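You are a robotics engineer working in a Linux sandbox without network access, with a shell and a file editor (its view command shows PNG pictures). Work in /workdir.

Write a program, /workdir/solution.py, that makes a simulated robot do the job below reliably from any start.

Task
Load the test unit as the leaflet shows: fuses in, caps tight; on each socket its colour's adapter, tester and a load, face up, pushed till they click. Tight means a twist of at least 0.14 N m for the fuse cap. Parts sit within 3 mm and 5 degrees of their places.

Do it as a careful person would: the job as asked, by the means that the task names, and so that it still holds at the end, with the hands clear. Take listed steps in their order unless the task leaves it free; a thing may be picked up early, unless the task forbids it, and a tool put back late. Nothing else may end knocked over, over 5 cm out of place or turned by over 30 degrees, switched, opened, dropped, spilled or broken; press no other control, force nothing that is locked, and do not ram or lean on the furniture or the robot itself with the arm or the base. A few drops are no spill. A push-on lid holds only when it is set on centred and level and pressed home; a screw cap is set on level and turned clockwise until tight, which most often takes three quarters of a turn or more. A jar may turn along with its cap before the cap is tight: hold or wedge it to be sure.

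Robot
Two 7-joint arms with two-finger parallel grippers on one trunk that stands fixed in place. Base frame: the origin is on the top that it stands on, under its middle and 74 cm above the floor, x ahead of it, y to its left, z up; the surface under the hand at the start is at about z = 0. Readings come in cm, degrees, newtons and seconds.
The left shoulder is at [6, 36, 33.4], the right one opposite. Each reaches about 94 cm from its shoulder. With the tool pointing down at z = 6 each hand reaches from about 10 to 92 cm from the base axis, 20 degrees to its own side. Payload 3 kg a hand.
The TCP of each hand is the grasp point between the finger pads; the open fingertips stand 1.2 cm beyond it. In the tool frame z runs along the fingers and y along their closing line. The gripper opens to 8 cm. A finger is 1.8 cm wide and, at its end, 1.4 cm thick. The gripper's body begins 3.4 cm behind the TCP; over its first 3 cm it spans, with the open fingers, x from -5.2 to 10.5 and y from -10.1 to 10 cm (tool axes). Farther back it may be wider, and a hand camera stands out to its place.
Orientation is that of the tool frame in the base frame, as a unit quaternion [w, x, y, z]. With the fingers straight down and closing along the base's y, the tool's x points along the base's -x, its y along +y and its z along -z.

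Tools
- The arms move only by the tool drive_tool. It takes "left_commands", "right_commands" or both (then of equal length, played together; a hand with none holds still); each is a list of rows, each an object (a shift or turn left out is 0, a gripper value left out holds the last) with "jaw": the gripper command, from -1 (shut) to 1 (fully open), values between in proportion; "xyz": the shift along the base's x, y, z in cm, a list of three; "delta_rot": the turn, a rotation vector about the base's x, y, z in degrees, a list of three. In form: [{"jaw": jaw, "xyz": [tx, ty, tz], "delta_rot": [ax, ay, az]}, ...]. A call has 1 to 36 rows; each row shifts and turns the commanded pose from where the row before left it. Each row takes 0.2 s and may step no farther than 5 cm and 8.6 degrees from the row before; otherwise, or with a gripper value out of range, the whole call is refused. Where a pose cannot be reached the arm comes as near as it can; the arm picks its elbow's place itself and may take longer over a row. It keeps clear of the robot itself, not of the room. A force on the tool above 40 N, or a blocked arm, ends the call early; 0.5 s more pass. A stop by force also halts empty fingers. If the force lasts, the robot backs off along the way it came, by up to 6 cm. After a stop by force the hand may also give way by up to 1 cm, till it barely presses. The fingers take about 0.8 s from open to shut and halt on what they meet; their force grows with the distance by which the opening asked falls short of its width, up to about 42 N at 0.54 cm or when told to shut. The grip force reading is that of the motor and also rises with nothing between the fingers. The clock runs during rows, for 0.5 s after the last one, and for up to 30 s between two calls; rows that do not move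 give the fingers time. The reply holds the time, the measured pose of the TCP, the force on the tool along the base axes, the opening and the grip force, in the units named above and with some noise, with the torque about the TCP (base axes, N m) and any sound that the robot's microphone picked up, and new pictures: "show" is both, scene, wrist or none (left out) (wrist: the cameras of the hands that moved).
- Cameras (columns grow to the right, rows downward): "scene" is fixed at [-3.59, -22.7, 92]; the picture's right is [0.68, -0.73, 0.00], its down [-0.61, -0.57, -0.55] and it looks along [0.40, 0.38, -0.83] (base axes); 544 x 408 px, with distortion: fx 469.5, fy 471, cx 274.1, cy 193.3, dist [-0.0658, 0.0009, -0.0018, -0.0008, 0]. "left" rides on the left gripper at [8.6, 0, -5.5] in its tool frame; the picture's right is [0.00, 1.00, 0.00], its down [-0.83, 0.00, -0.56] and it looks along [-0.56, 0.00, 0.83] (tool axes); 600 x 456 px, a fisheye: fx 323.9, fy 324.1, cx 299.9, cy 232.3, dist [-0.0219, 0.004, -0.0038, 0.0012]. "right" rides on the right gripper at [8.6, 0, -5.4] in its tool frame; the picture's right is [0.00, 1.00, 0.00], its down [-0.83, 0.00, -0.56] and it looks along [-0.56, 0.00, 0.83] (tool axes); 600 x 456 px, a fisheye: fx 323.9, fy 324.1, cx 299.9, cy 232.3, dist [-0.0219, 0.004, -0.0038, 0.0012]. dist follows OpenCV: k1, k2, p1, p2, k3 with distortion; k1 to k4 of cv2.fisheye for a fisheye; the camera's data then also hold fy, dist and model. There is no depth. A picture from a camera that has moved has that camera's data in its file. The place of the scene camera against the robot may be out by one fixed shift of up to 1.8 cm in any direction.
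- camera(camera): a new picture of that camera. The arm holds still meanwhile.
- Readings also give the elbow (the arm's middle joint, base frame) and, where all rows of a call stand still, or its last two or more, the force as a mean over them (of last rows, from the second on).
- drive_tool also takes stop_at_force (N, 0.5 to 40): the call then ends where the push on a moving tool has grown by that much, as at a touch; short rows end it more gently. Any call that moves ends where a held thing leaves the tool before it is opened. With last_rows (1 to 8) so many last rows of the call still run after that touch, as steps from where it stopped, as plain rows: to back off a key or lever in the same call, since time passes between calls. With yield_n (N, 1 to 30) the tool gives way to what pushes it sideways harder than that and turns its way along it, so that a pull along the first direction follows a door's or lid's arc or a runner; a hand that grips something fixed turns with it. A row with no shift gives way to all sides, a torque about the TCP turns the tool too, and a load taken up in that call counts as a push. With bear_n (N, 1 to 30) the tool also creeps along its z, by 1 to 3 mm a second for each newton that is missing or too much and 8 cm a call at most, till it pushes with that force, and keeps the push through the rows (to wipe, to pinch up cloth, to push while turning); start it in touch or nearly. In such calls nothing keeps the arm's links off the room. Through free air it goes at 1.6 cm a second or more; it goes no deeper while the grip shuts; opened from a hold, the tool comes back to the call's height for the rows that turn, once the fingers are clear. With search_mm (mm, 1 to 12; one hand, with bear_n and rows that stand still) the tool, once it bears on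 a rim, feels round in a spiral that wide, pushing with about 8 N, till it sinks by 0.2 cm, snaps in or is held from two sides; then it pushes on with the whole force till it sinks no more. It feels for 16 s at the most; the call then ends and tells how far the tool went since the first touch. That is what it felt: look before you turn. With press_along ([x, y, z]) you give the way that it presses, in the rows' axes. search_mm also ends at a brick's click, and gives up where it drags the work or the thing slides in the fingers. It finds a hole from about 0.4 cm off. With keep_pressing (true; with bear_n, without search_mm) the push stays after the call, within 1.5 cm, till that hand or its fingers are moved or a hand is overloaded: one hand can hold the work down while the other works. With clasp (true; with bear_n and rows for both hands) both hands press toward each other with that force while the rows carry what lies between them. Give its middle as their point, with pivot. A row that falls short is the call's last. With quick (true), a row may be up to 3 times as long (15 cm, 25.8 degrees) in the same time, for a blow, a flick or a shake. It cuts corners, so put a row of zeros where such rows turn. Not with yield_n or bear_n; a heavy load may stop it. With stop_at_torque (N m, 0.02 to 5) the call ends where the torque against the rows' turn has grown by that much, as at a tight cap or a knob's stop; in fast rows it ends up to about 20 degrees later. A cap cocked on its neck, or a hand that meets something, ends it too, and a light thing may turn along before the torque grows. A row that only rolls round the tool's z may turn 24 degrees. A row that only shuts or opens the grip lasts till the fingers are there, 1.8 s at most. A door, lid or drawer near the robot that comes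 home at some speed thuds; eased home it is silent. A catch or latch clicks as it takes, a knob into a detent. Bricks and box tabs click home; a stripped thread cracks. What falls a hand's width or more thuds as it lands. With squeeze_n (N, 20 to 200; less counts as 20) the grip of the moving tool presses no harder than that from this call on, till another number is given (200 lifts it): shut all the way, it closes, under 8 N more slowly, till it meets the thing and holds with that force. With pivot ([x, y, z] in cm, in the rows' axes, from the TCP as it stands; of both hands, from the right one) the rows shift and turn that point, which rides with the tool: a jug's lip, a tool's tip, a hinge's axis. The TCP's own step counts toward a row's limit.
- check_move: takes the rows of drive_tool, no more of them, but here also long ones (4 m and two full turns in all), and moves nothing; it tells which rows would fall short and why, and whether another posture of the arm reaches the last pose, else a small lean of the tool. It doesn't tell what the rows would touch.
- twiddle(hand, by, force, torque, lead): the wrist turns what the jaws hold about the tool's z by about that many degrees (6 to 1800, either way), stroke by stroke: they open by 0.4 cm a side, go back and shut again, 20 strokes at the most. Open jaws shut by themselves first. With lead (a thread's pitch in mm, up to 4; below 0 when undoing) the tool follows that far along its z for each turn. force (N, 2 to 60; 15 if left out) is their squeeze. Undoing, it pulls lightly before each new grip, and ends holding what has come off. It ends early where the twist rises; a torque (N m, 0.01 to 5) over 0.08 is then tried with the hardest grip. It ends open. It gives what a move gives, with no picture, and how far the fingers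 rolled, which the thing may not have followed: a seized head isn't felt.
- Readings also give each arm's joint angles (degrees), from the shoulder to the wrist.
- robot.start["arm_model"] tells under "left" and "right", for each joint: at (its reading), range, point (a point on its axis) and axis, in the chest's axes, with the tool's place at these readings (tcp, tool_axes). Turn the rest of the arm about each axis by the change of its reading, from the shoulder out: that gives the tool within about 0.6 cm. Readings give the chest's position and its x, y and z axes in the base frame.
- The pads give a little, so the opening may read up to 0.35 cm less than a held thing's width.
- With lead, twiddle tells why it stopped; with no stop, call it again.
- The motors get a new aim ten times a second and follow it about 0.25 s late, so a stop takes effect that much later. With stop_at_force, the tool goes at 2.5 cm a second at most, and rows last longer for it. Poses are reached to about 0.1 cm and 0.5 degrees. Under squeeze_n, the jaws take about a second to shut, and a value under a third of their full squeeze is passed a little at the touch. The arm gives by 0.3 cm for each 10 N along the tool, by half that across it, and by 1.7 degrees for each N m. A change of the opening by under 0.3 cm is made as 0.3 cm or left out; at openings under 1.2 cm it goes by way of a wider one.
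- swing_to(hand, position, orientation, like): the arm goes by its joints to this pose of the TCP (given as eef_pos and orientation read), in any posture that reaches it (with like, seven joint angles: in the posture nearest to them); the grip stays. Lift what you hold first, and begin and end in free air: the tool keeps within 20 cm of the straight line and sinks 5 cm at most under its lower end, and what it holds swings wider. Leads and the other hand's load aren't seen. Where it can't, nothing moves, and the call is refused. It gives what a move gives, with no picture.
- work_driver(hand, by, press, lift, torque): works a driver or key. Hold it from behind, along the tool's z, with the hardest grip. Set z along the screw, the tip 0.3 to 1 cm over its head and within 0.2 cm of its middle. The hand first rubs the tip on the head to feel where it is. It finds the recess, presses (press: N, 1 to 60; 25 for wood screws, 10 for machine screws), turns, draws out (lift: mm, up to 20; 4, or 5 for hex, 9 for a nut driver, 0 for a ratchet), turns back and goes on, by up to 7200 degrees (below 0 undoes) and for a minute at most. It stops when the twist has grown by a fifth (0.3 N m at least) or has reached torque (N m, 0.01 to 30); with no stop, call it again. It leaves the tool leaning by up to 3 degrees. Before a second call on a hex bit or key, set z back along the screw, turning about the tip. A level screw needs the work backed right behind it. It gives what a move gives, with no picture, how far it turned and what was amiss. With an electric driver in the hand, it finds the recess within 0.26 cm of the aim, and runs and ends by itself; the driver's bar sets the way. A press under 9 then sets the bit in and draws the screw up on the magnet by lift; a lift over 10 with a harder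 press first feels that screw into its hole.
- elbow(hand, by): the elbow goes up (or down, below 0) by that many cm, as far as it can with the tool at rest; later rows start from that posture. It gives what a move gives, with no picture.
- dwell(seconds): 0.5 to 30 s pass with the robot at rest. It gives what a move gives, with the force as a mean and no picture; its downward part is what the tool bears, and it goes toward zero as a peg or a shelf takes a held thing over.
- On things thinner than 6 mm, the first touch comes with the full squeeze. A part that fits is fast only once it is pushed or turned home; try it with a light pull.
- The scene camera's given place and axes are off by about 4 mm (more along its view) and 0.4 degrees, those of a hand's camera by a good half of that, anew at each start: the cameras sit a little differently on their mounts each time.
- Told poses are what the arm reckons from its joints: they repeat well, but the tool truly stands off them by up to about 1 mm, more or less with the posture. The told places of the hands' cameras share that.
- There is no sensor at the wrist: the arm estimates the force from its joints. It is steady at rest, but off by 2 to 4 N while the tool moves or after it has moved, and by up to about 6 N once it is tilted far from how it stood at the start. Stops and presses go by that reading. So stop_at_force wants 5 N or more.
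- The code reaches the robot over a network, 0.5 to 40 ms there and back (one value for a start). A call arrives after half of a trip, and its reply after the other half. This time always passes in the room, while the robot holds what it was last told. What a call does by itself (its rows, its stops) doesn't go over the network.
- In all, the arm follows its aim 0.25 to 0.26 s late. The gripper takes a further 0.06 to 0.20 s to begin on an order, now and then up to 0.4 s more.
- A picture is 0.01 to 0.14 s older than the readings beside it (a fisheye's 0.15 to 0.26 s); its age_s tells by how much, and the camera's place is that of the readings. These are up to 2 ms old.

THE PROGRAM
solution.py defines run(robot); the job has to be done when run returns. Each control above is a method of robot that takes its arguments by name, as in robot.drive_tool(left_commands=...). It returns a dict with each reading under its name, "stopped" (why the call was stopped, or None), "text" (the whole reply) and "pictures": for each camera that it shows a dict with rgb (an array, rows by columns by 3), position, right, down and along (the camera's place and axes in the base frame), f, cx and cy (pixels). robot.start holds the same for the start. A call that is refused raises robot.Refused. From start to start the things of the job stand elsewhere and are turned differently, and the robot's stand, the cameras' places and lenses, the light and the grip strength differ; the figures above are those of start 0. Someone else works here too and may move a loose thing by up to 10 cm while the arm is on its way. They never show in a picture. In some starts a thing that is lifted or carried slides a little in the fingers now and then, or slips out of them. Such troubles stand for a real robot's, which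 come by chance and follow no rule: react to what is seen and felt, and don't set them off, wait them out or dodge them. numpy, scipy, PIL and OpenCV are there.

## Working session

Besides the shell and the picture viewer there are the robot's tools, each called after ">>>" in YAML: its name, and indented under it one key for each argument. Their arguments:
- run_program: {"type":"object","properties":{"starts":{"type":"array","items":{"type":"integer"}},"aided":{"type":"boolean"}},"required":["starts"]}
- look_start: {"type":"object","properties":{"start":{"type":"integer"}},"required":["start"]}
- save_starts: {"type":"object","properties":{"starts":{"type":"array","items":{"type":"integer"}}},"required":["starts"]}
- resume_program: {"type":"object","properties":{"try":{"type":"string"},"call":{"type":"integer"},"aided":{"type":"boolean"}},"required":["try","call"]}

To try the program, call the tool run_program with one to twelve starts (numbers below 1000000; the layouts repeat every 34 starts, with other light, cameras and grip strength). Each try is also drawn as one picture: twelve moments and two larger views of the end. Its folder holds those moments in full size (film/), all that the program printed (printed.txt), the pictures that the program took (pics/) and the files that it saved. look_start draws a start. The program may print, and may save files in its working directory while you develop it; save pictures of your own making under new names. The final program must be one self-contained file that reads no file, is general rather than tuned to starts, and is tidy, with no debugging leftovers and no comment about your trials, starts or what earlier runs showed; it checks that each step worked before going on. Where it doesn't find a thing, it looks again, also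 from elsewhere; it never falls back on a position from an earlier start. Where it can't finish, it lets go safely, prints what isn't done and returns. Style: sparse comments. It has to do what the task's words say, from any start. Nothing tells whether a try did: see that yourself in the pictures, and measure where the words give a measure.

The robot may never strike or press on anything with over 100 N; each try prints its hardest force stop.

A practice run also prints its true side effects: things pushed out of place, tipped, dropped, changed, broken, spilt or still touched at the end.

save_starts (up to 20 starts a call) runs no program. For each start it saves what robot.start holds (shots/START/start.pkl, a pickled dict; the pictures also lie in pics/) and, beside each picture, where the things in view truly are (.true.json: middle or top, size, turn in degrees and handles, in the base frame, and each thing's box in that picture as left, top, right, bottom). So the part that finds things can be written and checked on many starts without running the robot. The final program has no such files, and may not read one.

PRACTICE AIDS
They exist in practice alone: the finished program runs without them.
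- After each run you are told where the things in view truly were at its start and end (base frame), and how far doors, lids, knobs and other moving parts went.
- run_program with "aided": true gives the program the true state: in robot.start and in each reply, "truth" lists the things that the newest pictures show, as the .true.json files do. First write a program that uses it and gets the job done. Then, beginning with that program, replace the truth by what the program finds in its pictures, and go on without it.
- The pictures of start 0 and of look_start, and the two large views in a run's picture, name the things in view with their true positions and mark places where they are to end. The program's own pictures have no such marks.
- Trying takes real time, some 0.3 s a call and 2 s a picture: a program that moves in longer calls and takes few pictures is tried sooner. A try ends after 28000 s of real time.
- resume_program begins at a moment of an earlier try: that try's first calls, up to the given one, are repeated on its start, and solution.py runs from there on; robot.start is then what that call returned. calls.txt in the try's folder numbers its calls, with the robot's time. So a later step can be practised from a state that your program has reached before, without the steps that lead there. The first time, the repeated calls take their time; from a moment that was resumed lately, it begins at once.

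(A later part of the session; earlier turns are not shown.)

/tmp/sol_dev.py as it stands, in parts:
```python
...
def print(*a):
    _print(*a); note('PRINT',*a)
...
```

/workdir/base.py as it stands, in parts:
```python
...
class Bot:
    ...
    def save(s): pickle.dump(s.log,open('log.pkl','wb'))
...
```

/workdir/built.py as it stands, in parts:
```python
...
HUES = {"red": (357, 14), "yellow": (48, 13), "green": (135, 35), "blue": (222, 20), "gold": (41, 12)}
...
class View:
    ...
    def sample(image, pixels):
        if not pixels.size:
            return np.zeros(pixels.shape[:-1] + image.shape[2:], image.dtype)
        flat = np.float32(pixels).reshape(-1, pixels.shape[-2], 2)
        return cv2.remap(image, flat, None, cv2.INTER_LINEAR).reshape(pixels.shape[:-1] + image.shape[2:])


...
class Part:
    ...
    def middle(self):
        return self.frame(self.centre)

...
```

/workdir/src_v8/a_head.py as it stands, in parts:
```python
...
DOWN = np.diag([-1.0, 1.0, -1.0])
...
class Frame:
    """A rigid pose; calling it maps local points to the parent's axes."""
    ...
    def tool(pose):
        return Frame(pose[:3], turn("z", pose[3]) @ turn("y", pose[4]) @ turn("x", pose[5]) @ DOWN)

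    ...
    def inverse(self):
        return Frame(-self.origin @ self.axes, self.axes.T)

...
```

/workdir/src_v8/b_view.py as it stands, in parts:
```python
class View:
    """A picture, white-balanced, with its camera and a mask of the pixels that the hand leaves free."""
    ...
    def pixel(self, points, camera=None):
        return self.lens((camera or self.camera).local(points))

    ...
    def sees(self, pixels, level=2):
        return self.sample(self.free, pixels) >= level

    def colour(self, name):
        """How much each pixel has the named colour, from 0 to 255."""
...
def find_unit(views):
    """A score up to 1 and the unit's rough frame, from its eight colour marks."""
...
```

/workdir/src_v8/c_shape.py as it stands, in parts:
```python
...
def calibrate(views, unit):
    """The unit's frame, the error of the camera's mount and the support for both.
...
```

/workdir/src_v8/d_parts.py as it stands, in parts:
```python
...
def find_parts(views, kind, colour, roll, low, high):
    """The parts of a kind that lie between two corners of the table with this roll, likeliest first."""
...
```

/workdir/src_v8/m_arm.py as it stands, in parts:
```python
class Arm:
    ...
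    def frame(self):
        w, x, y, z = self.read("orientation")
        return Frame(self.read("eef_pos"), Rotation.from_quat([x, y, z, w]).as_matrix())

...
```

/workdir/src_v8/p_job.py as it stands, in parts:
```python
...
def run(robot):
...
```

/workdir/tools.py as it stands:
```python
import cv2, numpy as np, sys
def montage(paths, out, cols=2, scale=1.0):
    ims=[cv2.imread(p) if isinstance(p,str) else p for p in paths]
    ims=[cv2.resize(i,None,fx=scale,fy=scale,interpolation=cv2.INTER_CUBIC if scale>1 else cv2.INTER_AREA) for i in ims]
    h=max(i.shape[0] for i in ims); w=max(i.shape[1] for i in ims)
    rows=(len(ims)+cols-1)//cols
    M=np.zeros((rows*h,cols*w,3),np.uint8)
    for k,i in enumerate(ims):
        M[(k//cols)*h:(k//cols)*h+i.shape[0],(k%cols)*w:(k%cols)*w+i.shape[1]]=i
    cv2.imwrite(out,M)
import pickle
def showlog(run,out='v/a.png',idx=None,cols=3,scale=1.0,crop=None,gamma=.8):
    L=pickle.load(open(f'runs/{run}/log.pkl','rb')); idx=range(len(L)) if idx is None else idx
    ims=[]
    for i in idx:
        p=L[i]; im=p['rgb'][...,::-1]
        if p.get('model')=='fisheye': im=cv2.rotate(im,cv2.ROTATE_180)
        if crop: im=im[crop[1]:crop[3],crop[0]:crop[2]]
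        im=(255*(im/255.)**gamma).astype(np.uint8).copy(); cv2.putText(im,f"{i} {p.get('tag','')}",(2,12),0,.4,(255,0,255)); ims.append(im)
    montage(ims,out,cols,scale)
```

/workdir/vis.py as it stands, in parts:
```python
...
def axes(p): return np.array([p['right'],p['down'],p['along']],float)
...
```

```bash
cd /workdir; cat > rp.py <<'E'
from ld import *
from PIL import Image
def pic(run,n,side):
    p=json.load(open(f'runs/{run}/pics/{n:03d}_{side}.json')); p['rgb']=np.array(Image.open(f'runs/{run}/pics/{n:03d}_{side}.png').convert('RGB')); return p
def nums(run,side): return sorted(int(os.path.basename(f).split('_')[0]) for f in glob.glob(f'runs/{run}/pics/*_{side}.png'))
class Replay:
    def __init__(s,run,side,y):
        s.run,s.side=run,side; st=pickle.load(open('shots/%s/start.pkl'%run.split('start')[1],'rb'))
        w,x,yy,z=st[side+'_orientation']; tool=Frame(st[side+'_eef_pos'],Rotation.from_quat([x,yy,z,w]).as_matrix())
        s.cam=tool.inverse()@View(st['pictures'][side]).told; s.mount=Frame(); s.N=nums(run,side)
        V=[s.view(n) for n in s.N[1:10]]
        s.unit,s.mount,s.sup=calibrate(V,find_unit(V)[1])
    def view(s,n,opening=8.0):
        v=View(pic(s.run,n,s.side),opening,s.mount); v.tool=v.told@s.cam.inverse(); return v
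    def pose(s,n):
        t=s.view(n).tool; return np.r_[t.origin,Rotation.from_matrix(t.axes@DOWN).as_euler('ZYX',degrees=True)]
E
cat > t87.py <<'E'
from rp import *
R=Replay('055_start121','left',20); print(R.unit.origin,R.sup)
last=[n for n in R.N if n>=1054]
V=[R.view(n) for n in last]
corners=R.unit.origin[:2]+((-46,-48),(22,48))
for W in (V[:9],V[:14],V):
  for roll in (0,90,180):
    print(len(W),roll,[(np.round(p.middle,1).tolist(),round(p.frame.yaw),round(p.score,2)) for p in find_parts(W,'load',None,roll,*corners)])
print([(n,R.pose(n)[:3].round().tolist()) for n in R.N if 800<n<965])
ims=[]
for v in V:
    p=v.pixel(np.array([[23.1,6.2,1.4]]))[0]
    if v.sees(p[None])[0]:
        im=cv2.getRectSubPix(np.uint8(v.rgb.clip(0,255)),(100,100),tuple(map(float,p))); m=cv2.getRectSubPix(v.colour('gold'),(100,100),tuple(map(float,p)))
        ims.append(cv2.resize(np.vstack([im,np.dstack([m]*3)]),None,fx=1.5,fy=1.5))
Image.fromarray(np.hstack(ims[:10])).save('v/g2.png')
E
python3 t87.py
```

```text
[44.9 20.1  0. ] 0.9456853871070174
9 0 [([22.5, 6.1, 1.1], 7, np.float32(0.46)), ([32.7, 31.2, 1.0], -179, np.float32(0.31)), ([36.7, -22.5, 1.0], -147, np.float32(0.3)), ([32.6, 8.5, 1.1], -2, np.float32(0.29)), ([47.5, -15.6, 1.0], -58, np.float32(0.21)), ([31.5, 23.1, 1.0], 52, np.float32(0.18)), ([28.0, -19.1, 1.0], 115, np.float32(0.16)), ([54.0, 23.3, 1.0], -108, np.float32(0.13))]
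9 90 [([36.5, -21.8, 1.4], 8, np.float32(0.57)), ([32.0, 31.5, 1.5], 0, np.float32(0.33)), ([31.3, 8.1, 1.3], 96, np.float32(0.28)), ([47.4, -14.5, 1.4], -64, np.float32(0.21)), ([27.0, -19.1, 1.4], 104, np.float32(0.17)), ([31.3, 23.5, 1.4], -117, np.float32(0.15)), ([54.0, 23.3, 1.4], 68, np.float32(0.11))]
9 180 [([22.5, 6.1, 1.1], 7, np.float32(0.46)), ([32.7, 31.2, 1.0], -179, np.float32(0.31)), ([36.7, -22.5, 1.0], -147, np.float32(0.3)), ([32.6, 8.5, 1.1], -2, np.float32(0.29)), ([47.5, -15.6, 1.0], -58, np.float32(0.21)), ([31.5, 23.1, 1.0], 52, np.float32(0.18)), ([28.0, -19.1, 1.0], 115, np.float32(0.16)), ([54.0, 23.3, 1.0], -108, np.float32(0.13))]
14 0 [([32.7, 31.4, 1.1], 0, np.float32(0.43)), ([22.5, 6.2, 1.2], 8, np.float32(0.37)), ([32.7, 8.5, 0.9], 0, np.float32(0.35)), ([47.6, -17.3, 1.1], -90, np.float32(0.21)), ([31.8, 23.1, 1.0], 61, np.float32(0.16)), ([0.7, 68.9, 1.0], -127, np.float32(0.15)), ([27.8, -19.1, 1.0], 116, np.float32(0.08)), ([7.8, 68.4, 1.0], -135, np.float32(0.07))]
14 90 [([32.6, 8.5, 1.4], 178, np.float32(0.39)), ([32.7, 31.3, 1.4], 0, np.float32(0.37)), ([57.4, -25.0, 1.3], -92, np.float32(0.18)), ([48.2, -18.1, 1.4], -6, np.float32(0.17)), ([31.3, 23.3, 1.4], 74, np.float32(0.16)), ([27.0, -19.1, 1.4], 105, np.float32(0.15))]
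14 180 [([32.7, 31.4, 1.1], 0, np.float32(0.43)), ([22.5, 6.2, 1.2], 8, np.float32(0.37)), ([32.7, 8.5, 0.9], 0, np.float32(0.35)), ([47.6, -17.3, 1.1], -90, np.float32(0.21)), ([31.8, 23.1, 1.0], 61, np.float32(0.16)), ([0.7, 68.9, 1.0], -127, np.float32(0.15)), ([27.8, -19.1, 1.0], 116, np.float32(0.08)), ([7.8, 68.4, 1.0], -135, np.float32(0.07))]
19 0 [([32.7, 8.5, 0.9], -180, np.float32(0.38)), ([22.5, 6.2, 1.1], 8, np.float32(0.35)), ([31.4, 31.1, 1.1], 0, np.float32(0.27)), ([31.8, 23.6, 1.0], -24, np.float32(0.21)), ([48.8, -17.2, 1.0], -85, np.float32(0.1)), ([66.7, 4.6, 1.0], 15, np.float32(0.1)), ([26.8, -20.3, 1.0], 75, np.float32(0.07)), ([7.8, 68.4, 1.0], -135, np.float32(0.07))]
19 90 [([32.3, 8.4, 1.3], 1, np.float32(0.4)), ([31.8, 31.3, 1.5], 1, np.float32(0.28)), ([58.1, -25.4, 1.4], -96, np.float32(0.17)), ([54.1, 23.6, 1.4], -93, np.float32(0.16)), ([30.6, 23.5, 1.4], 87, np.float32(0.16)), ([27.1, -19.2, 1.4], -77, np.float32(0.15)), ([48.9, -17.1, 1.4], 92, np.float32(0.08))]
19 180 [([32.7, 8.5, 0.9], -180, np.float32(0.38)), ([22.5, 6.2, 1.1], 8, np.float32(0.35)), ([31.4, 31.1, 1.1], 0, np.float32(0.27)), ([31.8, 23.6, 1.0], -24, np.float32(0.21)), ([48.8, -17.2, 1.0], -85, np.float32(0.1)), ([66.7, 4.6, 1.0], 15, np.float32(0.1)), ([26.8, -20.3, 1.0], 75, np.float32(0.07)), ([7.8, 68.4, 1.0], -135, np.float32(0.07))]
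[(801, [43.0, 13.0, 20.0]), (803, [46.0, 14.0, 24.0]), (805, [43.0, 27.0, 20.0]), (807, [29.0, 29.0, 23.0]), (809, [28.0, 47.0, 23.0]), (811, [45.0, 47.0, 24.0]), (813, [22.0, 52.0, 18.0]), (815, [23.0, 39.0, 18.0]), (817, [23.0, 25.0, 18.0]), (819, [23.0, 12.0, 18.0]), (821, [22.0, -2.0, 18.0]), (823, [31.0, -19.0, 17.0]), (825, [31.0, -2.0, 17.0]), (827, [31.0, 15.0, 17.0]), (829, [31.0, 32.0, 17.0]), (831, [31.0, 49.0, 17.0]), (834, [46.0, -19.0, 17.0]), (836, [46.0, -2.0, 18.0]), (838, [46.0, 15.0, 17.0]), (840, [46.0, 32.0, 17.0]), (842, [46.0, 49.0, 17.0]), (846, [51.0, -12.0, 5.0]), (850, [51.0, -12.0, 2.0]), (853, [42.0, 24.0, 12.0]), (856, [31.0, 24.0, 4.0]), (869, [37.0, 24.0, 12.0]), (871, [37.0, 9.0, 12.0]), (875, [35.0, -9.0, 5.0]), (879, [35.0, -10.0, 2.0]), (882, [37.0, 9.0, 12.0]), (885, [30.0, 9.0, 4.0]), (898, [34.0, 9.0, 13.0]), (900, [34.0, 24.0, 12.0]), (904, [46.0, -3.0, 5.0]), (919, [32.0, -2.0, 5.0]), (923, [32.0, -2.0, 2.0]), (926, [41.0, 31.0, 12.0]), (929, [30.0, 31.0, 4.0]), (941, [36.0, 31.0, 13.0]), (943, [36.0, 16.0, 12.0]), (945, [45.0, -7.0, 24.0]), (947, [28.0, -6.0, 23.0]), (949, [29.0, 11.0, 23.0]), (951, [43.0, 13.0, 20.0]), (953, [46.0, 14.0, 24.0]), (955, [43.0, 27.0, 20.0]), (957, [29.0, 29.0, 23.0]), (959, [28.0, 47.0, 24.0]), (962, [45.0, 47.0, 24.0]), (964, [22.0, 52.0, 18.0])]
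```

View /workdir/v/g2.png

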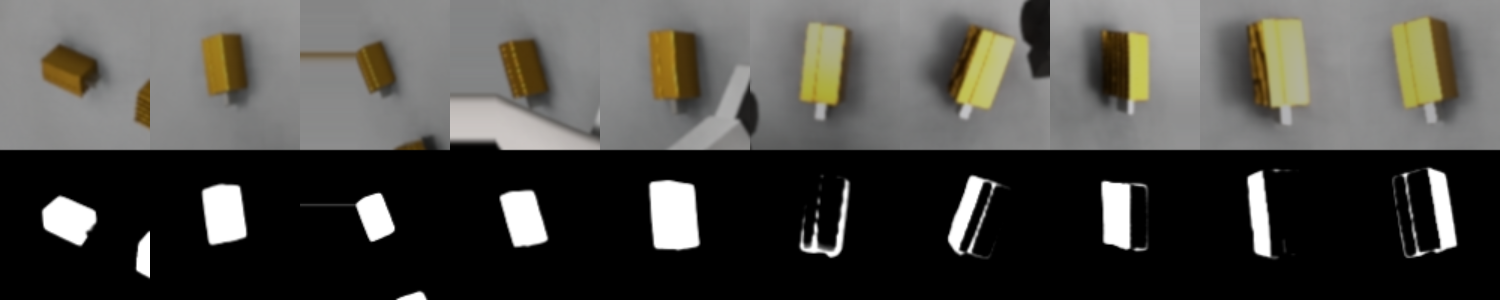

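```bash
cd /workdir; cat > t88.py <<'E'
from rp import *
import built
R=Replay('055_start121','left',20)
P={n:R.pose(n) for n in R.N if n>700}
print([(n,p[:3].round().astype(int).tolist()) for n,p in P.items() if n<803])
corners=R.unit.origin[:2]+((-46,-48),(22,48))
N=list(P); starts=[i for i,n in enumerate(N) if P[n][2]>22 and abs(P[n][3]-30)<2 and P[n][1]<0]
v=R.view(1068)
for n in (966,968,970,972,976,978):
    v=R.view(n); p=v.pixel(np.array([[22.5,6.2,2.8]]))
    if v.sees(p)[0]: print(n,cv2.cvtColor(v.sample(v.rgb,p)[None],cv2.COLOR_RGB2HSV)[0,0])
for gold in ((41,12),(46,17)):
  built.HUES['gold']=gold
  for i in starts:
    V=[]
    for n in N[i:i+24]:
        if P[n][2]<16: break
        V.append(R.view(n))
    for W in (V[:9],V[:14],V):
        f=sorted([p for roll in (0,90) for p in find_parts(W,'load',None,roll,*corners)],key=lambda p:-p.score)
        print(gold,N[i],len(W),' '.join('%d:%.0f,%.0f=%.2f'%(p.roll,*p.middle[:2],p.score) for p in f if p.score>.4))
    if i>starts[2]: break
E
python3 t88.py
```

```text
[(705, [40, 24, 13]), (707, [39, 9, 12]), (712, [34, -3, 5]), (716, [34, -3, 1]), (719, [44, 16, 12]), (722, [34, 16, 4]), (730, [40, 16, 13]), (732, [39, 31, 13]), (736, [34, 2, 5]), (740, [34, 2, 2]), (743, [44, 9, 12]), (746, [34, 9, 4]), (755, [40, 9, 13]), (757, [39, 24, 13]), (761, [22, 8, 5]), (765, [22, 8, 2]), (769, [42, -12, 25]), (771, [25, -11, 24]), (773, [25, 6, 24]), (775, [40, 8, 21]), (777, [43, 9, 25]), (779, [40, 22, 21]), (781, [26, 24, 24]), (783, [25, 42, 24]), (785, [42, 42, 25]), (789, [35, -10, 5]), (795, [45, -7, 24]), (797, [28, -6, 23]), (799, [29, 11, 23]), (801, [43, 13, 20])]
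966 [ 39.72   0.8  111.17]
968 [ 39.53   0.85 152.34]
970 [ 60.29   0.35 162.15]
972 [ 59.94   0.39 182.29]
976 [ 59.92   0.3  171.72]
978 [ 59.9    0.45 164.4 ]
(41, 12) 769 9 0:46,-3=0.82 0:36,-10=0.77 0:51,-11=0.76 90:22,6=0.76 90:46,-3=0.58 0:22,7=0.48 90:50,-11=0.45
(41, 12) 769 9 0:46,-3=0.82 0:36,-10=0.77 0:51,-11=0.76 90:22,6=0.76 90:46,-3=0.58 0:22,7=0.48 90:50,-11=0.45
(41, 12) 769 9 0:46,-3=0.82 0:36,-10=0.77 0:51,-11=0.76 90:22,6=0.76 90:46,-3=0.58 0:22,7=0.48 90:50,-11=0.45
(41, 12) 795 9 0:50,-11=0.82 0:36,-10=0.81 0:46,-3=0.66 90:46,-2=0.54 90:50,-12=0.52
(41, 12) 795 14 0:50,-11=0.82 0:36,-10=0.81 0:46,-3=0.66 90:46,-2=0.54 90:50,-12=0.52 90:36,-10=0.51 0:23,6=0.43
(41, 12) 795 24 0:36,-10=0.84 0:50,-11=0.80 0:46,-3=0.76 90:50,-12=0.57 90:36,-10=0.44 90:46,-2=0.43
(41, 12) 945 9 
(41, 12) 945 14 0:23,6=0.42
(41, 12) 945 24 
(41, 12) 994 9 
(41, 12) 994 14 90:33,31=0.47 0:23,6=0.45
(41, 12) 994 24 90:32,8=0.40
(46, 17) 769 9 0:46,-3=0.82 0:36,-10=0.77 0:51,-11=0.76 90:22,6=0.76 90:46,-3=0.58 0:22,7=0.48 90:50,-11=0.45
(46, 17) 769 9 0:46,-3=0.82 0:36,-10=0.77 0:51,-11=0.76 90:22,6=0.76 90:46,-3=0.58 0:22,7=0.48 90:50,-11=0.45
(46, 17) 769 9 0:46,-3=0.82 0:36,-10=0.77 0:51,-11=0.76 90:22,6=0.76 90:46,-3=0.58 0:22,7=0.48 90:50,-11=0.45
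(46, 17) 795 9 0:50,-11=0.82 0:36,-10=0.81 0:46,-3=0.66 90:36,-9=0.61 90:46,-2=0.54 90:50,-12=0.52
(46, 17) 795 14 0:50,-11=0.82 0:36,-10=0.81 90:23,6=0.77 0:46,-3=0.66 90:46,-2=0.54 90:50,-12=0.52 90:36,-10=0.51 0:23,6=0.44
(46, 17) 795 24 0:36,-10=0.84 0:50,-11=0.80 0:46,-3=0.76 90:22,6=0.62 90:50,-12=0.57 90:36,-10=0.54 90:46,-2=0.43
(46, 17) 945 9 
(46, 17) 945 14 90:23,6=0.77 0:23,6=0.42
(46, 17) 945 24 90:22,6=0.80
(46, 17) 994 9 
(46, 17) 994 14 90:23,6=0.78 90:33,31=0.47 0:23,6=0.45
(46, 17) 994 24 90:22,6=0.70 90:32,8=0.40
```

```bash
cd /workdir && ls && diff <(cat solution.py) final_v8.py && echo same && cat src/a_head.py && cat src/b_view.py
```

```text
__pycache__
a.txt
b.txt
ba.pkl
ba.py
base.py
base2.py
built.py
cal.pkl
det
devtail.py
dist.py
e1.py
e10.py
e10h.py
e11.py
e12.py
e2.py
e3.py
e4.py
e5.py
e6.py
e7.py
e8.py
e9.py
ed.py
fa.npy
fb.npy
final_v7.py
final_v8.py
fitunit.py
full.py
ik2.py
kin.py
kin2.py
ld.py
lg.py
lst.py
m2.py
meas.py
mk.py
p1.py
p2.py
p3.py
pics
rp.py
runs
shots
solution.py
src
src_v1
src_v2
src_v3
src_v4
src_v5
src_v6
src_v7
src_v8
start0
t1.py
t10.py
t11.py
t12.py
t13.py
t14.py
t15.py
t16.py
t17.py
t18.py
t19.py
t2.py
t20.py
t21.py
t22.py
t23.py
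t24.py
t25.py
t26.py
t27.py
t28.py
t29.py
t3.py
t30.py
t31.py
t32.py
t33.py
t34.py
t35.py
t36.py
t37.py
t38.py
t39.py
t4.py
t40.py
t41.py
t42.py
t43.py
t44.py
t45.py
t46.py
t47.py
t48.py
t49.py
t5.py
t50.py
t51.py
t52.py
t53.py
t54.py
t55.py
t56.py
t57.py
t58.py
t59.py
t6.py
t60.py
t61.py
t62.py
t63.py
t64.py
t65.py
t66.py
t67.py
t68.py
t69.py
t6c.py
t7.py
t70.py
t71.py
t72.py
t73.py
t74.py
t75.py
t76.py
t77.py
t78.py
t79.py
t8.py
t80.py
t81.py
t82.py
t83.py
t84.py
t85.py
t86.py
t87.py
t88.py
t9.py
tools.py
unitfit.pkl
v
vis.py
same
"""Loads the adapter test unit: fuses, caps, adapters, testers and loads, in that order.

Lengths are in cm and angles in degrees. A tool pose is (x, y, z, yaw, pitch, bank). With all angles
0 the fingers point down and close along y; pitch leans the wrist away from the hand's camera, bank to the side.
"""
import collections
import copy
import functools
import itertools
import math

import cv2
import numpy as np
from scipy import ndimage
from scipy.spatial.transform import Rotation, Slerp

COLOURS = ("red", "yellow", "green", "blue")
HUES = {"red": (357, 14), "yellow": (48, 13), "green": (135, 35), "blue": (222, 20), "gold": (41, 12)}
DOWN = np.diag([-1.0, 1.0, -1.0])
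CAMERA_IN_TOOL = np.array([8.6, 0.0, -5.45])
WRIST = 21.0

# The unit's frame lies on the table, under the middle of the row of socket faces; x points into it.
CHANNEL_Y = (11.25, 3.75, -3.75, -11.25)
PORT_Z = 3.18
HOLDER_X = 4.7


class Failed(Exception):
    pass


def turn(axis, degrees):
    c, s = math.cos(math.radians(degrees)), math.sin(math.radians(degrees))
    return np.array({"x": [[1, 0, 0], [0, c, -s], [0, s, c]], "y": [[c, 0, s], [0, 1, 0], [-s, 0, c]],
                     "z": [[c, -s, 0], [s, c, 0], [0, 0, 1]]}[axis])


def wrap(degrees, period=360):
    return (degrees + period / 2) % period - period / 2


def ramp(value, low, high):
    return np.clip((value - low) / (high - low), 0, 1)


def unit_vector(v):
    return v / (np.linalg.norm(v, axis=-1, keepdims=True) + 1e-12)


def grid(*axes):
    return np.stack(np.meshgrid(*axes, indexing="ij"), -1)


class Frame:
    """A rigid pose; calling it maps local points to the parent's axes."""

    def __init__(self, origin=(0, 0, 0), axes=np.eye(3)):
        self.origin, self.axes = np.array(origin, float), np.array(axes, float)

    @staticmethod
    def flat(x, y, z=0.0, yaw=0.0):
        return Frame((x, y, z), turn("z", yaw))

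    @staticmethod
    def tool(pose):
        return Frame(pose[:3], turn("z", pose[3]) @ turn("y", pose[4]) @ turn("x", pose[5]) @ DOWN)

    def __call__(self, points):
        return np.asarray(points) @ self.axes.T + self.origin

    def __matmul__(self, other):
        return Frame(self(other.origin), self.axes @ other.axes)

    def inverse(self):
        return Frame(-self.origin @ self.axes, self.axes.T)

    def local(self, points):
        return (np.asarray(points) - self.origin) @ self.axes

    def nudged(self, step):
        return self @ Frame(step[:3], Rotation.from_rotvec(step[3:6], degrees=True).as_matrix())

    @property
    def yaw(self):
        return np.degrees(np.arctan2(self.axes[1, 0], self.axes[0, 0]))


class View:
    """A picture, white-balanced, with its camera and a mask of the pixels that the hand leaves free."""

    def __init__(self, picture, opening=8.0, mount=Frame()):
        self.told = Frame(picture["position"], np.transpose([picture[k] for k in ("right", "down", "along")]))
        self.camera = self.told @ mount
        self.focal = np.array([picture["f"], picture["fy"]])
        self.centre = np.array([picture["cx"], picture["cy"]])
        self.dist = picture["dist"]
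        self.fisheye = picture["model"] == "fisheye"
        rgb = picture["rgb"].astype(np.float32)
        self.free = self.hand_mask(rgb.shape[:2], opening)
        table = self.pixel(grid(np.arange(8, 62), np.arange(-70, 70), [0])[:, :, 0])
        table = self.sample(rgb, table)[self.sees(table)]
        table = table[(np.ptp(table, axis=1) < 0.3 * table.max(1)) & (table.min(1) > 40)]
        if len(table) > 50:
            rgb *= 140 / np.median(table.mean(1)) / np.median(table / table.mean(1, keepdims=True), 0)
        self.rgb = cv2.GaussianBlur(rgb, (0, 0), 0.6)
        self.maps = {}

    def pixel(self, points, camera=None):
        return self.lens((camera or self.camera).local(points))

    def lens(self, points):
        k, xy, depth = self.dist, points[..., :2], points[..., 2]
        radius = np.sqrt(xy[..., 0] ** 2 + xy[..., 1] ** 2) + 1e-9
        if self.fisheye:
            a = np.arctan2(radius, depth)
            scale = a * (1 + a * a * (k[0] + a * a * (k[1] + a * a * (k[2] + a * a * k[3])))) / radius
        else:
            a = np.minimum(radius / np.maximum(depth, 1e-3), 1.5)
            scale = a * (1 + a * a * (k[0] + a * a * k[1])) / radius
        return xy * scale[..., None] * self.focal + self.centre

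    def hand_mask(self, shape, opening):
        """2 where the hand leaves the view free, 1 at the fingers and 0 elsewhere."""
        free = np.full(shape, 2, np.uint8)
        if self.fisheye:
            camera = Frame(CAMERA_IN_TOOL, turn("y", -34.25) @ turn("z", 90))
            for low, high in hand_boxes(opening)[:4]:
                box = grid(*[np.linspace(a - 0.1, b + 0.1, 7) for a, b in zip(low, high)]).reshape(-1, 3)
                cv2.fillConvexPoly(free, cv2.convexHull(self.pixel(box, camera).astype(np.int32)), 1)
            edge = self.pixel(np.linspace((1.5, -14, -3.3), (1.5, 14, -3.3), 30), camera)
            cv2.fillPoly(free, [np.vstack([edge, [[900, 900], [-300, 900]]]).astype(np.int32)], 0)
            rows, columns = np.indices(shape)
            free[np.hypot(columns - self.centre[0], rows - self.centre[1]) > 335] = 0
        free[[0, 1, -2, -1]] = free[:, [0, 1, -2, -1]] = 0
        return free

    def sees(self, pixels, level=2):
        return self.sample(self.free, pixels) >= level

    def colour(self, name):
        """How much each pixel has the named colour, from 0 to 255."""
        if not self.maps:
            hue, saturation, value = cv2.split(cv2.cvtColor(self.rgb, cv2.COLOR_RGB2HSV))
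            saturation *= value / (value + 8)
            maps = {key: ramp(saturation, 0.3, 0.5) * ramp(abs(wrap(hue - middle)), 1.5 * width, width)
                    for key, (middle, width) in HUES.items()}
            maps["dark"] = ramp(value, 120, 45) * ramp(saturation, 0.5, 0.35)
            grey = cv2.GaussianBlur(self.rgb.mean(2), (0, 0), 1)
            around = np.min([cv2.dilate(grey, cv2.circle(np.zeros((2 * r + 1,) * 2, np.uint8), (r, r), r, 1))
                             for r in (7, 10, 13)], 0)
            maps["glint"] = ramp(grey / (around + 1), 1.0, 1.15) * ramp(saturation, 0.3, 0.2) * ramp(grey, 80, 120)
            around = np.float32(cv2.medianBlur(np.uint8(grey.clip(0, 255)), 27))
            maps["plain"] = ramp(value, 40, 60) * ramp(saturation, 0.35, 0.22)
            maps["speck"] = ramp(abs(grey - around) / (around + 20), 0.03, 0.15) * maps["plain"]
            maps["bare"] = ramp(saturation, 0.2, 0.12) * ramp(abs(value - 130), 60, 45) * (1 - maps["speck"])
            self.maps = {key: np.uint8(255 * image) for key, image in maps.items()}
        return self.maps[name]

    def slopes(self):
        """The edges in the light and in two colour contrasts; strong ones count little more than weak ones."""
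        layers = np.log(self.rgb + 25) @ np.float32([(1, 1, 1), (6, 0, -6), (-4, 8, -4)]).T
        slopes = np.stack([cv2.Sobel(layers, -1, *order) for order in ((1, 0), (0, 1))], -1)
        return np.moveaxis(slopes / np.sqrt((slopes ** 2).sum(-1, keepdims=True) + 1), 2, 0)

    @staticmethod
    def sample(image, pixels):
        if not pixels.size:
            return np.zeros(pixels.shape[:-1] + image.shape[2:], image.dtype)
        flat = np.float32(pixels).reshape(-1, pixels.shape[-2], 2)
        return cv2.remap(image, flat, None, cv2.INTER_LINEAR).reshape(pixels.shape[:-1] + image.shape[2:])


def hand_boxes(opening):
    """The hand as boxes (low and high corner) in tool axes: fingers, body, block and camera."""
    half, boxes = opening / 2, []
    for side in (-1, 1):
        for inner, outer, back, front, x in ((0, 1.4, -1.0, 1.2, 0.9), (0.8, 2.6, -3.4, -1.0, 1.1)):
            ys = sorted((side * (half + inner), side * (half + outer)))
            boxes.append(((-x, ys[0], back), (x, ys[1], front)))
    return boxes + [((-1.6, -10.1, -5.4), (1.6, 10.1, -3.4)), ((-2.6, -10.1, -10.4), (2.6, 10.1, -5.4)),
                    ((-5.2, -1.5, -9.0), (-2.6, 1.5, -4.8)), ((7.0, -1.5, -8.2), (11.0, 1.5, -4.1)),
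                    ((2.6, -1.5, -9.4), (7.0, 1.5, -6.6))]


def plan_view(views, name, points):
    """The mean of a colour map over the views that see the given points; near views count more."""
    total, weights = 0, 1e-3
    for view in views:
        pixels = view.pixel(points)
        weight = np.float32(view.sees(pixels) * (900 / ((points - view.camera.origin) ** 2).sum(-1)) ** 1.5)
        total, weights = total + view.sample(view.colour(name), pixels) * weight, weights + weight
    return total / (255 * weights)


def stamp(boxes, yaw, cell):
    """A kernel that takes the weighted means over boxes (weight, x0, x1, y0, y1), turned by yaw."""
    n = int(max(np.hypot(max(-x0, x1), max(-y0, y1)) for _, x0, x1, y0, y1 in boxes) / cell) + 1
    x, y = np.moveaxis(grid(*[np.arange(-n, n + 1) * cell] * 2) @ turn("z", yaw)[:2, :2], -1, 0)
    kernel = np.zeros(x.shape, np.float32)
    for weight, x0, x1, y0, y1 in boxes:
        inside = ramp(np.minimum.reduce([x - x0, x1 - x, y - y0, y1 - y]), -cell / 2, cell / 2)
        kernel += weight * inside / inside.sum()
    return kernel


# The colour patch on each socket and the label behind each holder: x from, x to, half width, height.
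UNIT_MARKS = ((0.22, 1.66, 2.485, 5.32), (6.56, 7.94, 2.82, 5.82))


def find_unit(views):
    """A score up to 1 and the unit's rough frame, from its eight colour marks."""
    cell, best = 0.4, (0, None)
    xs, ys = np.arange(20, 75, cell), np.arange(-70, 70, cell)
    layers = [[plan_view(views, name, grid(xs, ys, [z])[:, :, 0]) for name in COLOURS] for *_, z in UNIT_MARKS]
    for yaw in range(-30, 31, 3):
        score = 0
        for maps, (x0, x1, half, _) in zip(layers, UNIT_MARKS):
            for layer, y in zip(maps, CHANNEL_Y):
                boxes = [(1, x0, x1, y - half, y + half), (-0.5, x1 + 0.6, x1 + 2.4, y - half, y + half),
                         (-0.5, x0 - 2.4, x0 - 0.6, y - half, y + half)]
                score = score + ramp(cv2.filter2D(layer, -1, stamp(boxes, yaw, cell)), 0, 1) / 8
        i, j = np.unravel_index(score.argmax(), score.shape)
        if score[i, j] > best[0]:
            best = (score[i, j], Frame.flat(xs[i], ys[j], 0, yaw))
    return best
```

```bash
cd /workdir && cat t88.py && cat rp.py && cat ed.py
```

```text
from rp import *
import built
R=Replay('055_start121','left',20)
P={n:R.pose(n) for n in R.N if n>700}
print([(n,p[:3].round().astype(int).tolist()) for n,p in P.items() if n<803])
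corners=R.unit.origin[:2]+((-46,-48),(22,48))
N=list(P); starts=[i for i,n in enumerate(N) if P[n][2]>22 and abs(P[n][3]-30)<2 and P[n][1]<0]
v=R.view(1068)
for n in (966,968,970,972,976,978):
    v=R.view(n); p=v.pixel(np.array([[22.5,6.2,2.8]]))
    if v.sees(p)[0]: print(n,cv2.cvtColor(v.sample(v.rgb,p)[None],cv2.COLOR_RGB2HSV)[0,0])
for gold in ((41,12),(46,17)):
  built.HUES['gold']=gold
  for i in starts:
    V=[]
    for n in N[i:i+24]:
        if P[n][2]<16: break
        V.append(R.view(n))
    for W in (V[:9],V[:14],V):
        f=sorted([p for roll in (0,90) for p in find_parts(W,'load',None,roll,*corners)],key=lambda p:-p.score)
        print(gold,N[i],len(W),' '.join('%d:%.0f,%.0f=%.2f'%(p.roll,*p.middle[:2],p.score) for p in f if p.score>.4))
    if i>starts[2]: break
from ld import *
from PIL import Image
def pic(run,n,side):
    p=json.load(open(f'runs/{run}/pics/{n:03d}_{side}.json')); p['rgb']=np.array(Image.open(f'runs/{run}/pics/{n:03d}_{side}.png').convert('RGB')); return p
def nums(run,side): return sorted(int(os.path.basename(f).split('_')[0]) for f in glob.glob(f'runs/{run}/pics/*_{side}.png'))
class Replay:
    def __init__(s,run,side,y):
        s.run,s.side=run,side; st=pickle.load(open('shots/%s/start.pkl'%run.split('start')[1],'rb'))
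        w,x,yy,z=st[side+'_orientation']; tool=Frame(st[side+'_eef_pos'],Rotation.from_quat([x,yy,z,w]).as_matrix())
        s.cam=tool.inverse()@View(st['pictures'][side]).told; s.mount=Frame(); s.N=nums(run,side)
        V=[s.view(n) for n in s.N[1:10]]
        s.unit,s.mount,s.sup=calibrate(V,find_unit(V)[1])
    def view(s,n,opening=8.0):
        v=View(pic(s.run,n,s.side),opening,s.mount); v.tool=v.told@s.cam.inverse(); return v
    def pose(s,n):
        t=s.view(n).tool; return np.r_[t.origin,Rotation.from_matrix(t.axes@DOWN).as_euler('ZYX',degrees=True)]
def sub(f,a,b,n=1):
    s=open(f).read(); assert s.count(a)>=1,(f,a); assert n!=1 or s.count(a)==1,(f,a,s.count(a)); open(f,'w').write(s.replace(a,b))
def cut(f,a,b,new):
    s=open(f).read(); i=s.index(a); j=s.index(b,i); open(f,'w').write(s[:i]+new+s[j:])
H='src/a_head.py'; B='src/b_view.py'; C='src/c_shape.py'; D='src/d_parts.py'; E='src/e_room.py'; A='src/m_arm.py'; P='src/n_plan.py'; J='src/p_job.py'
```

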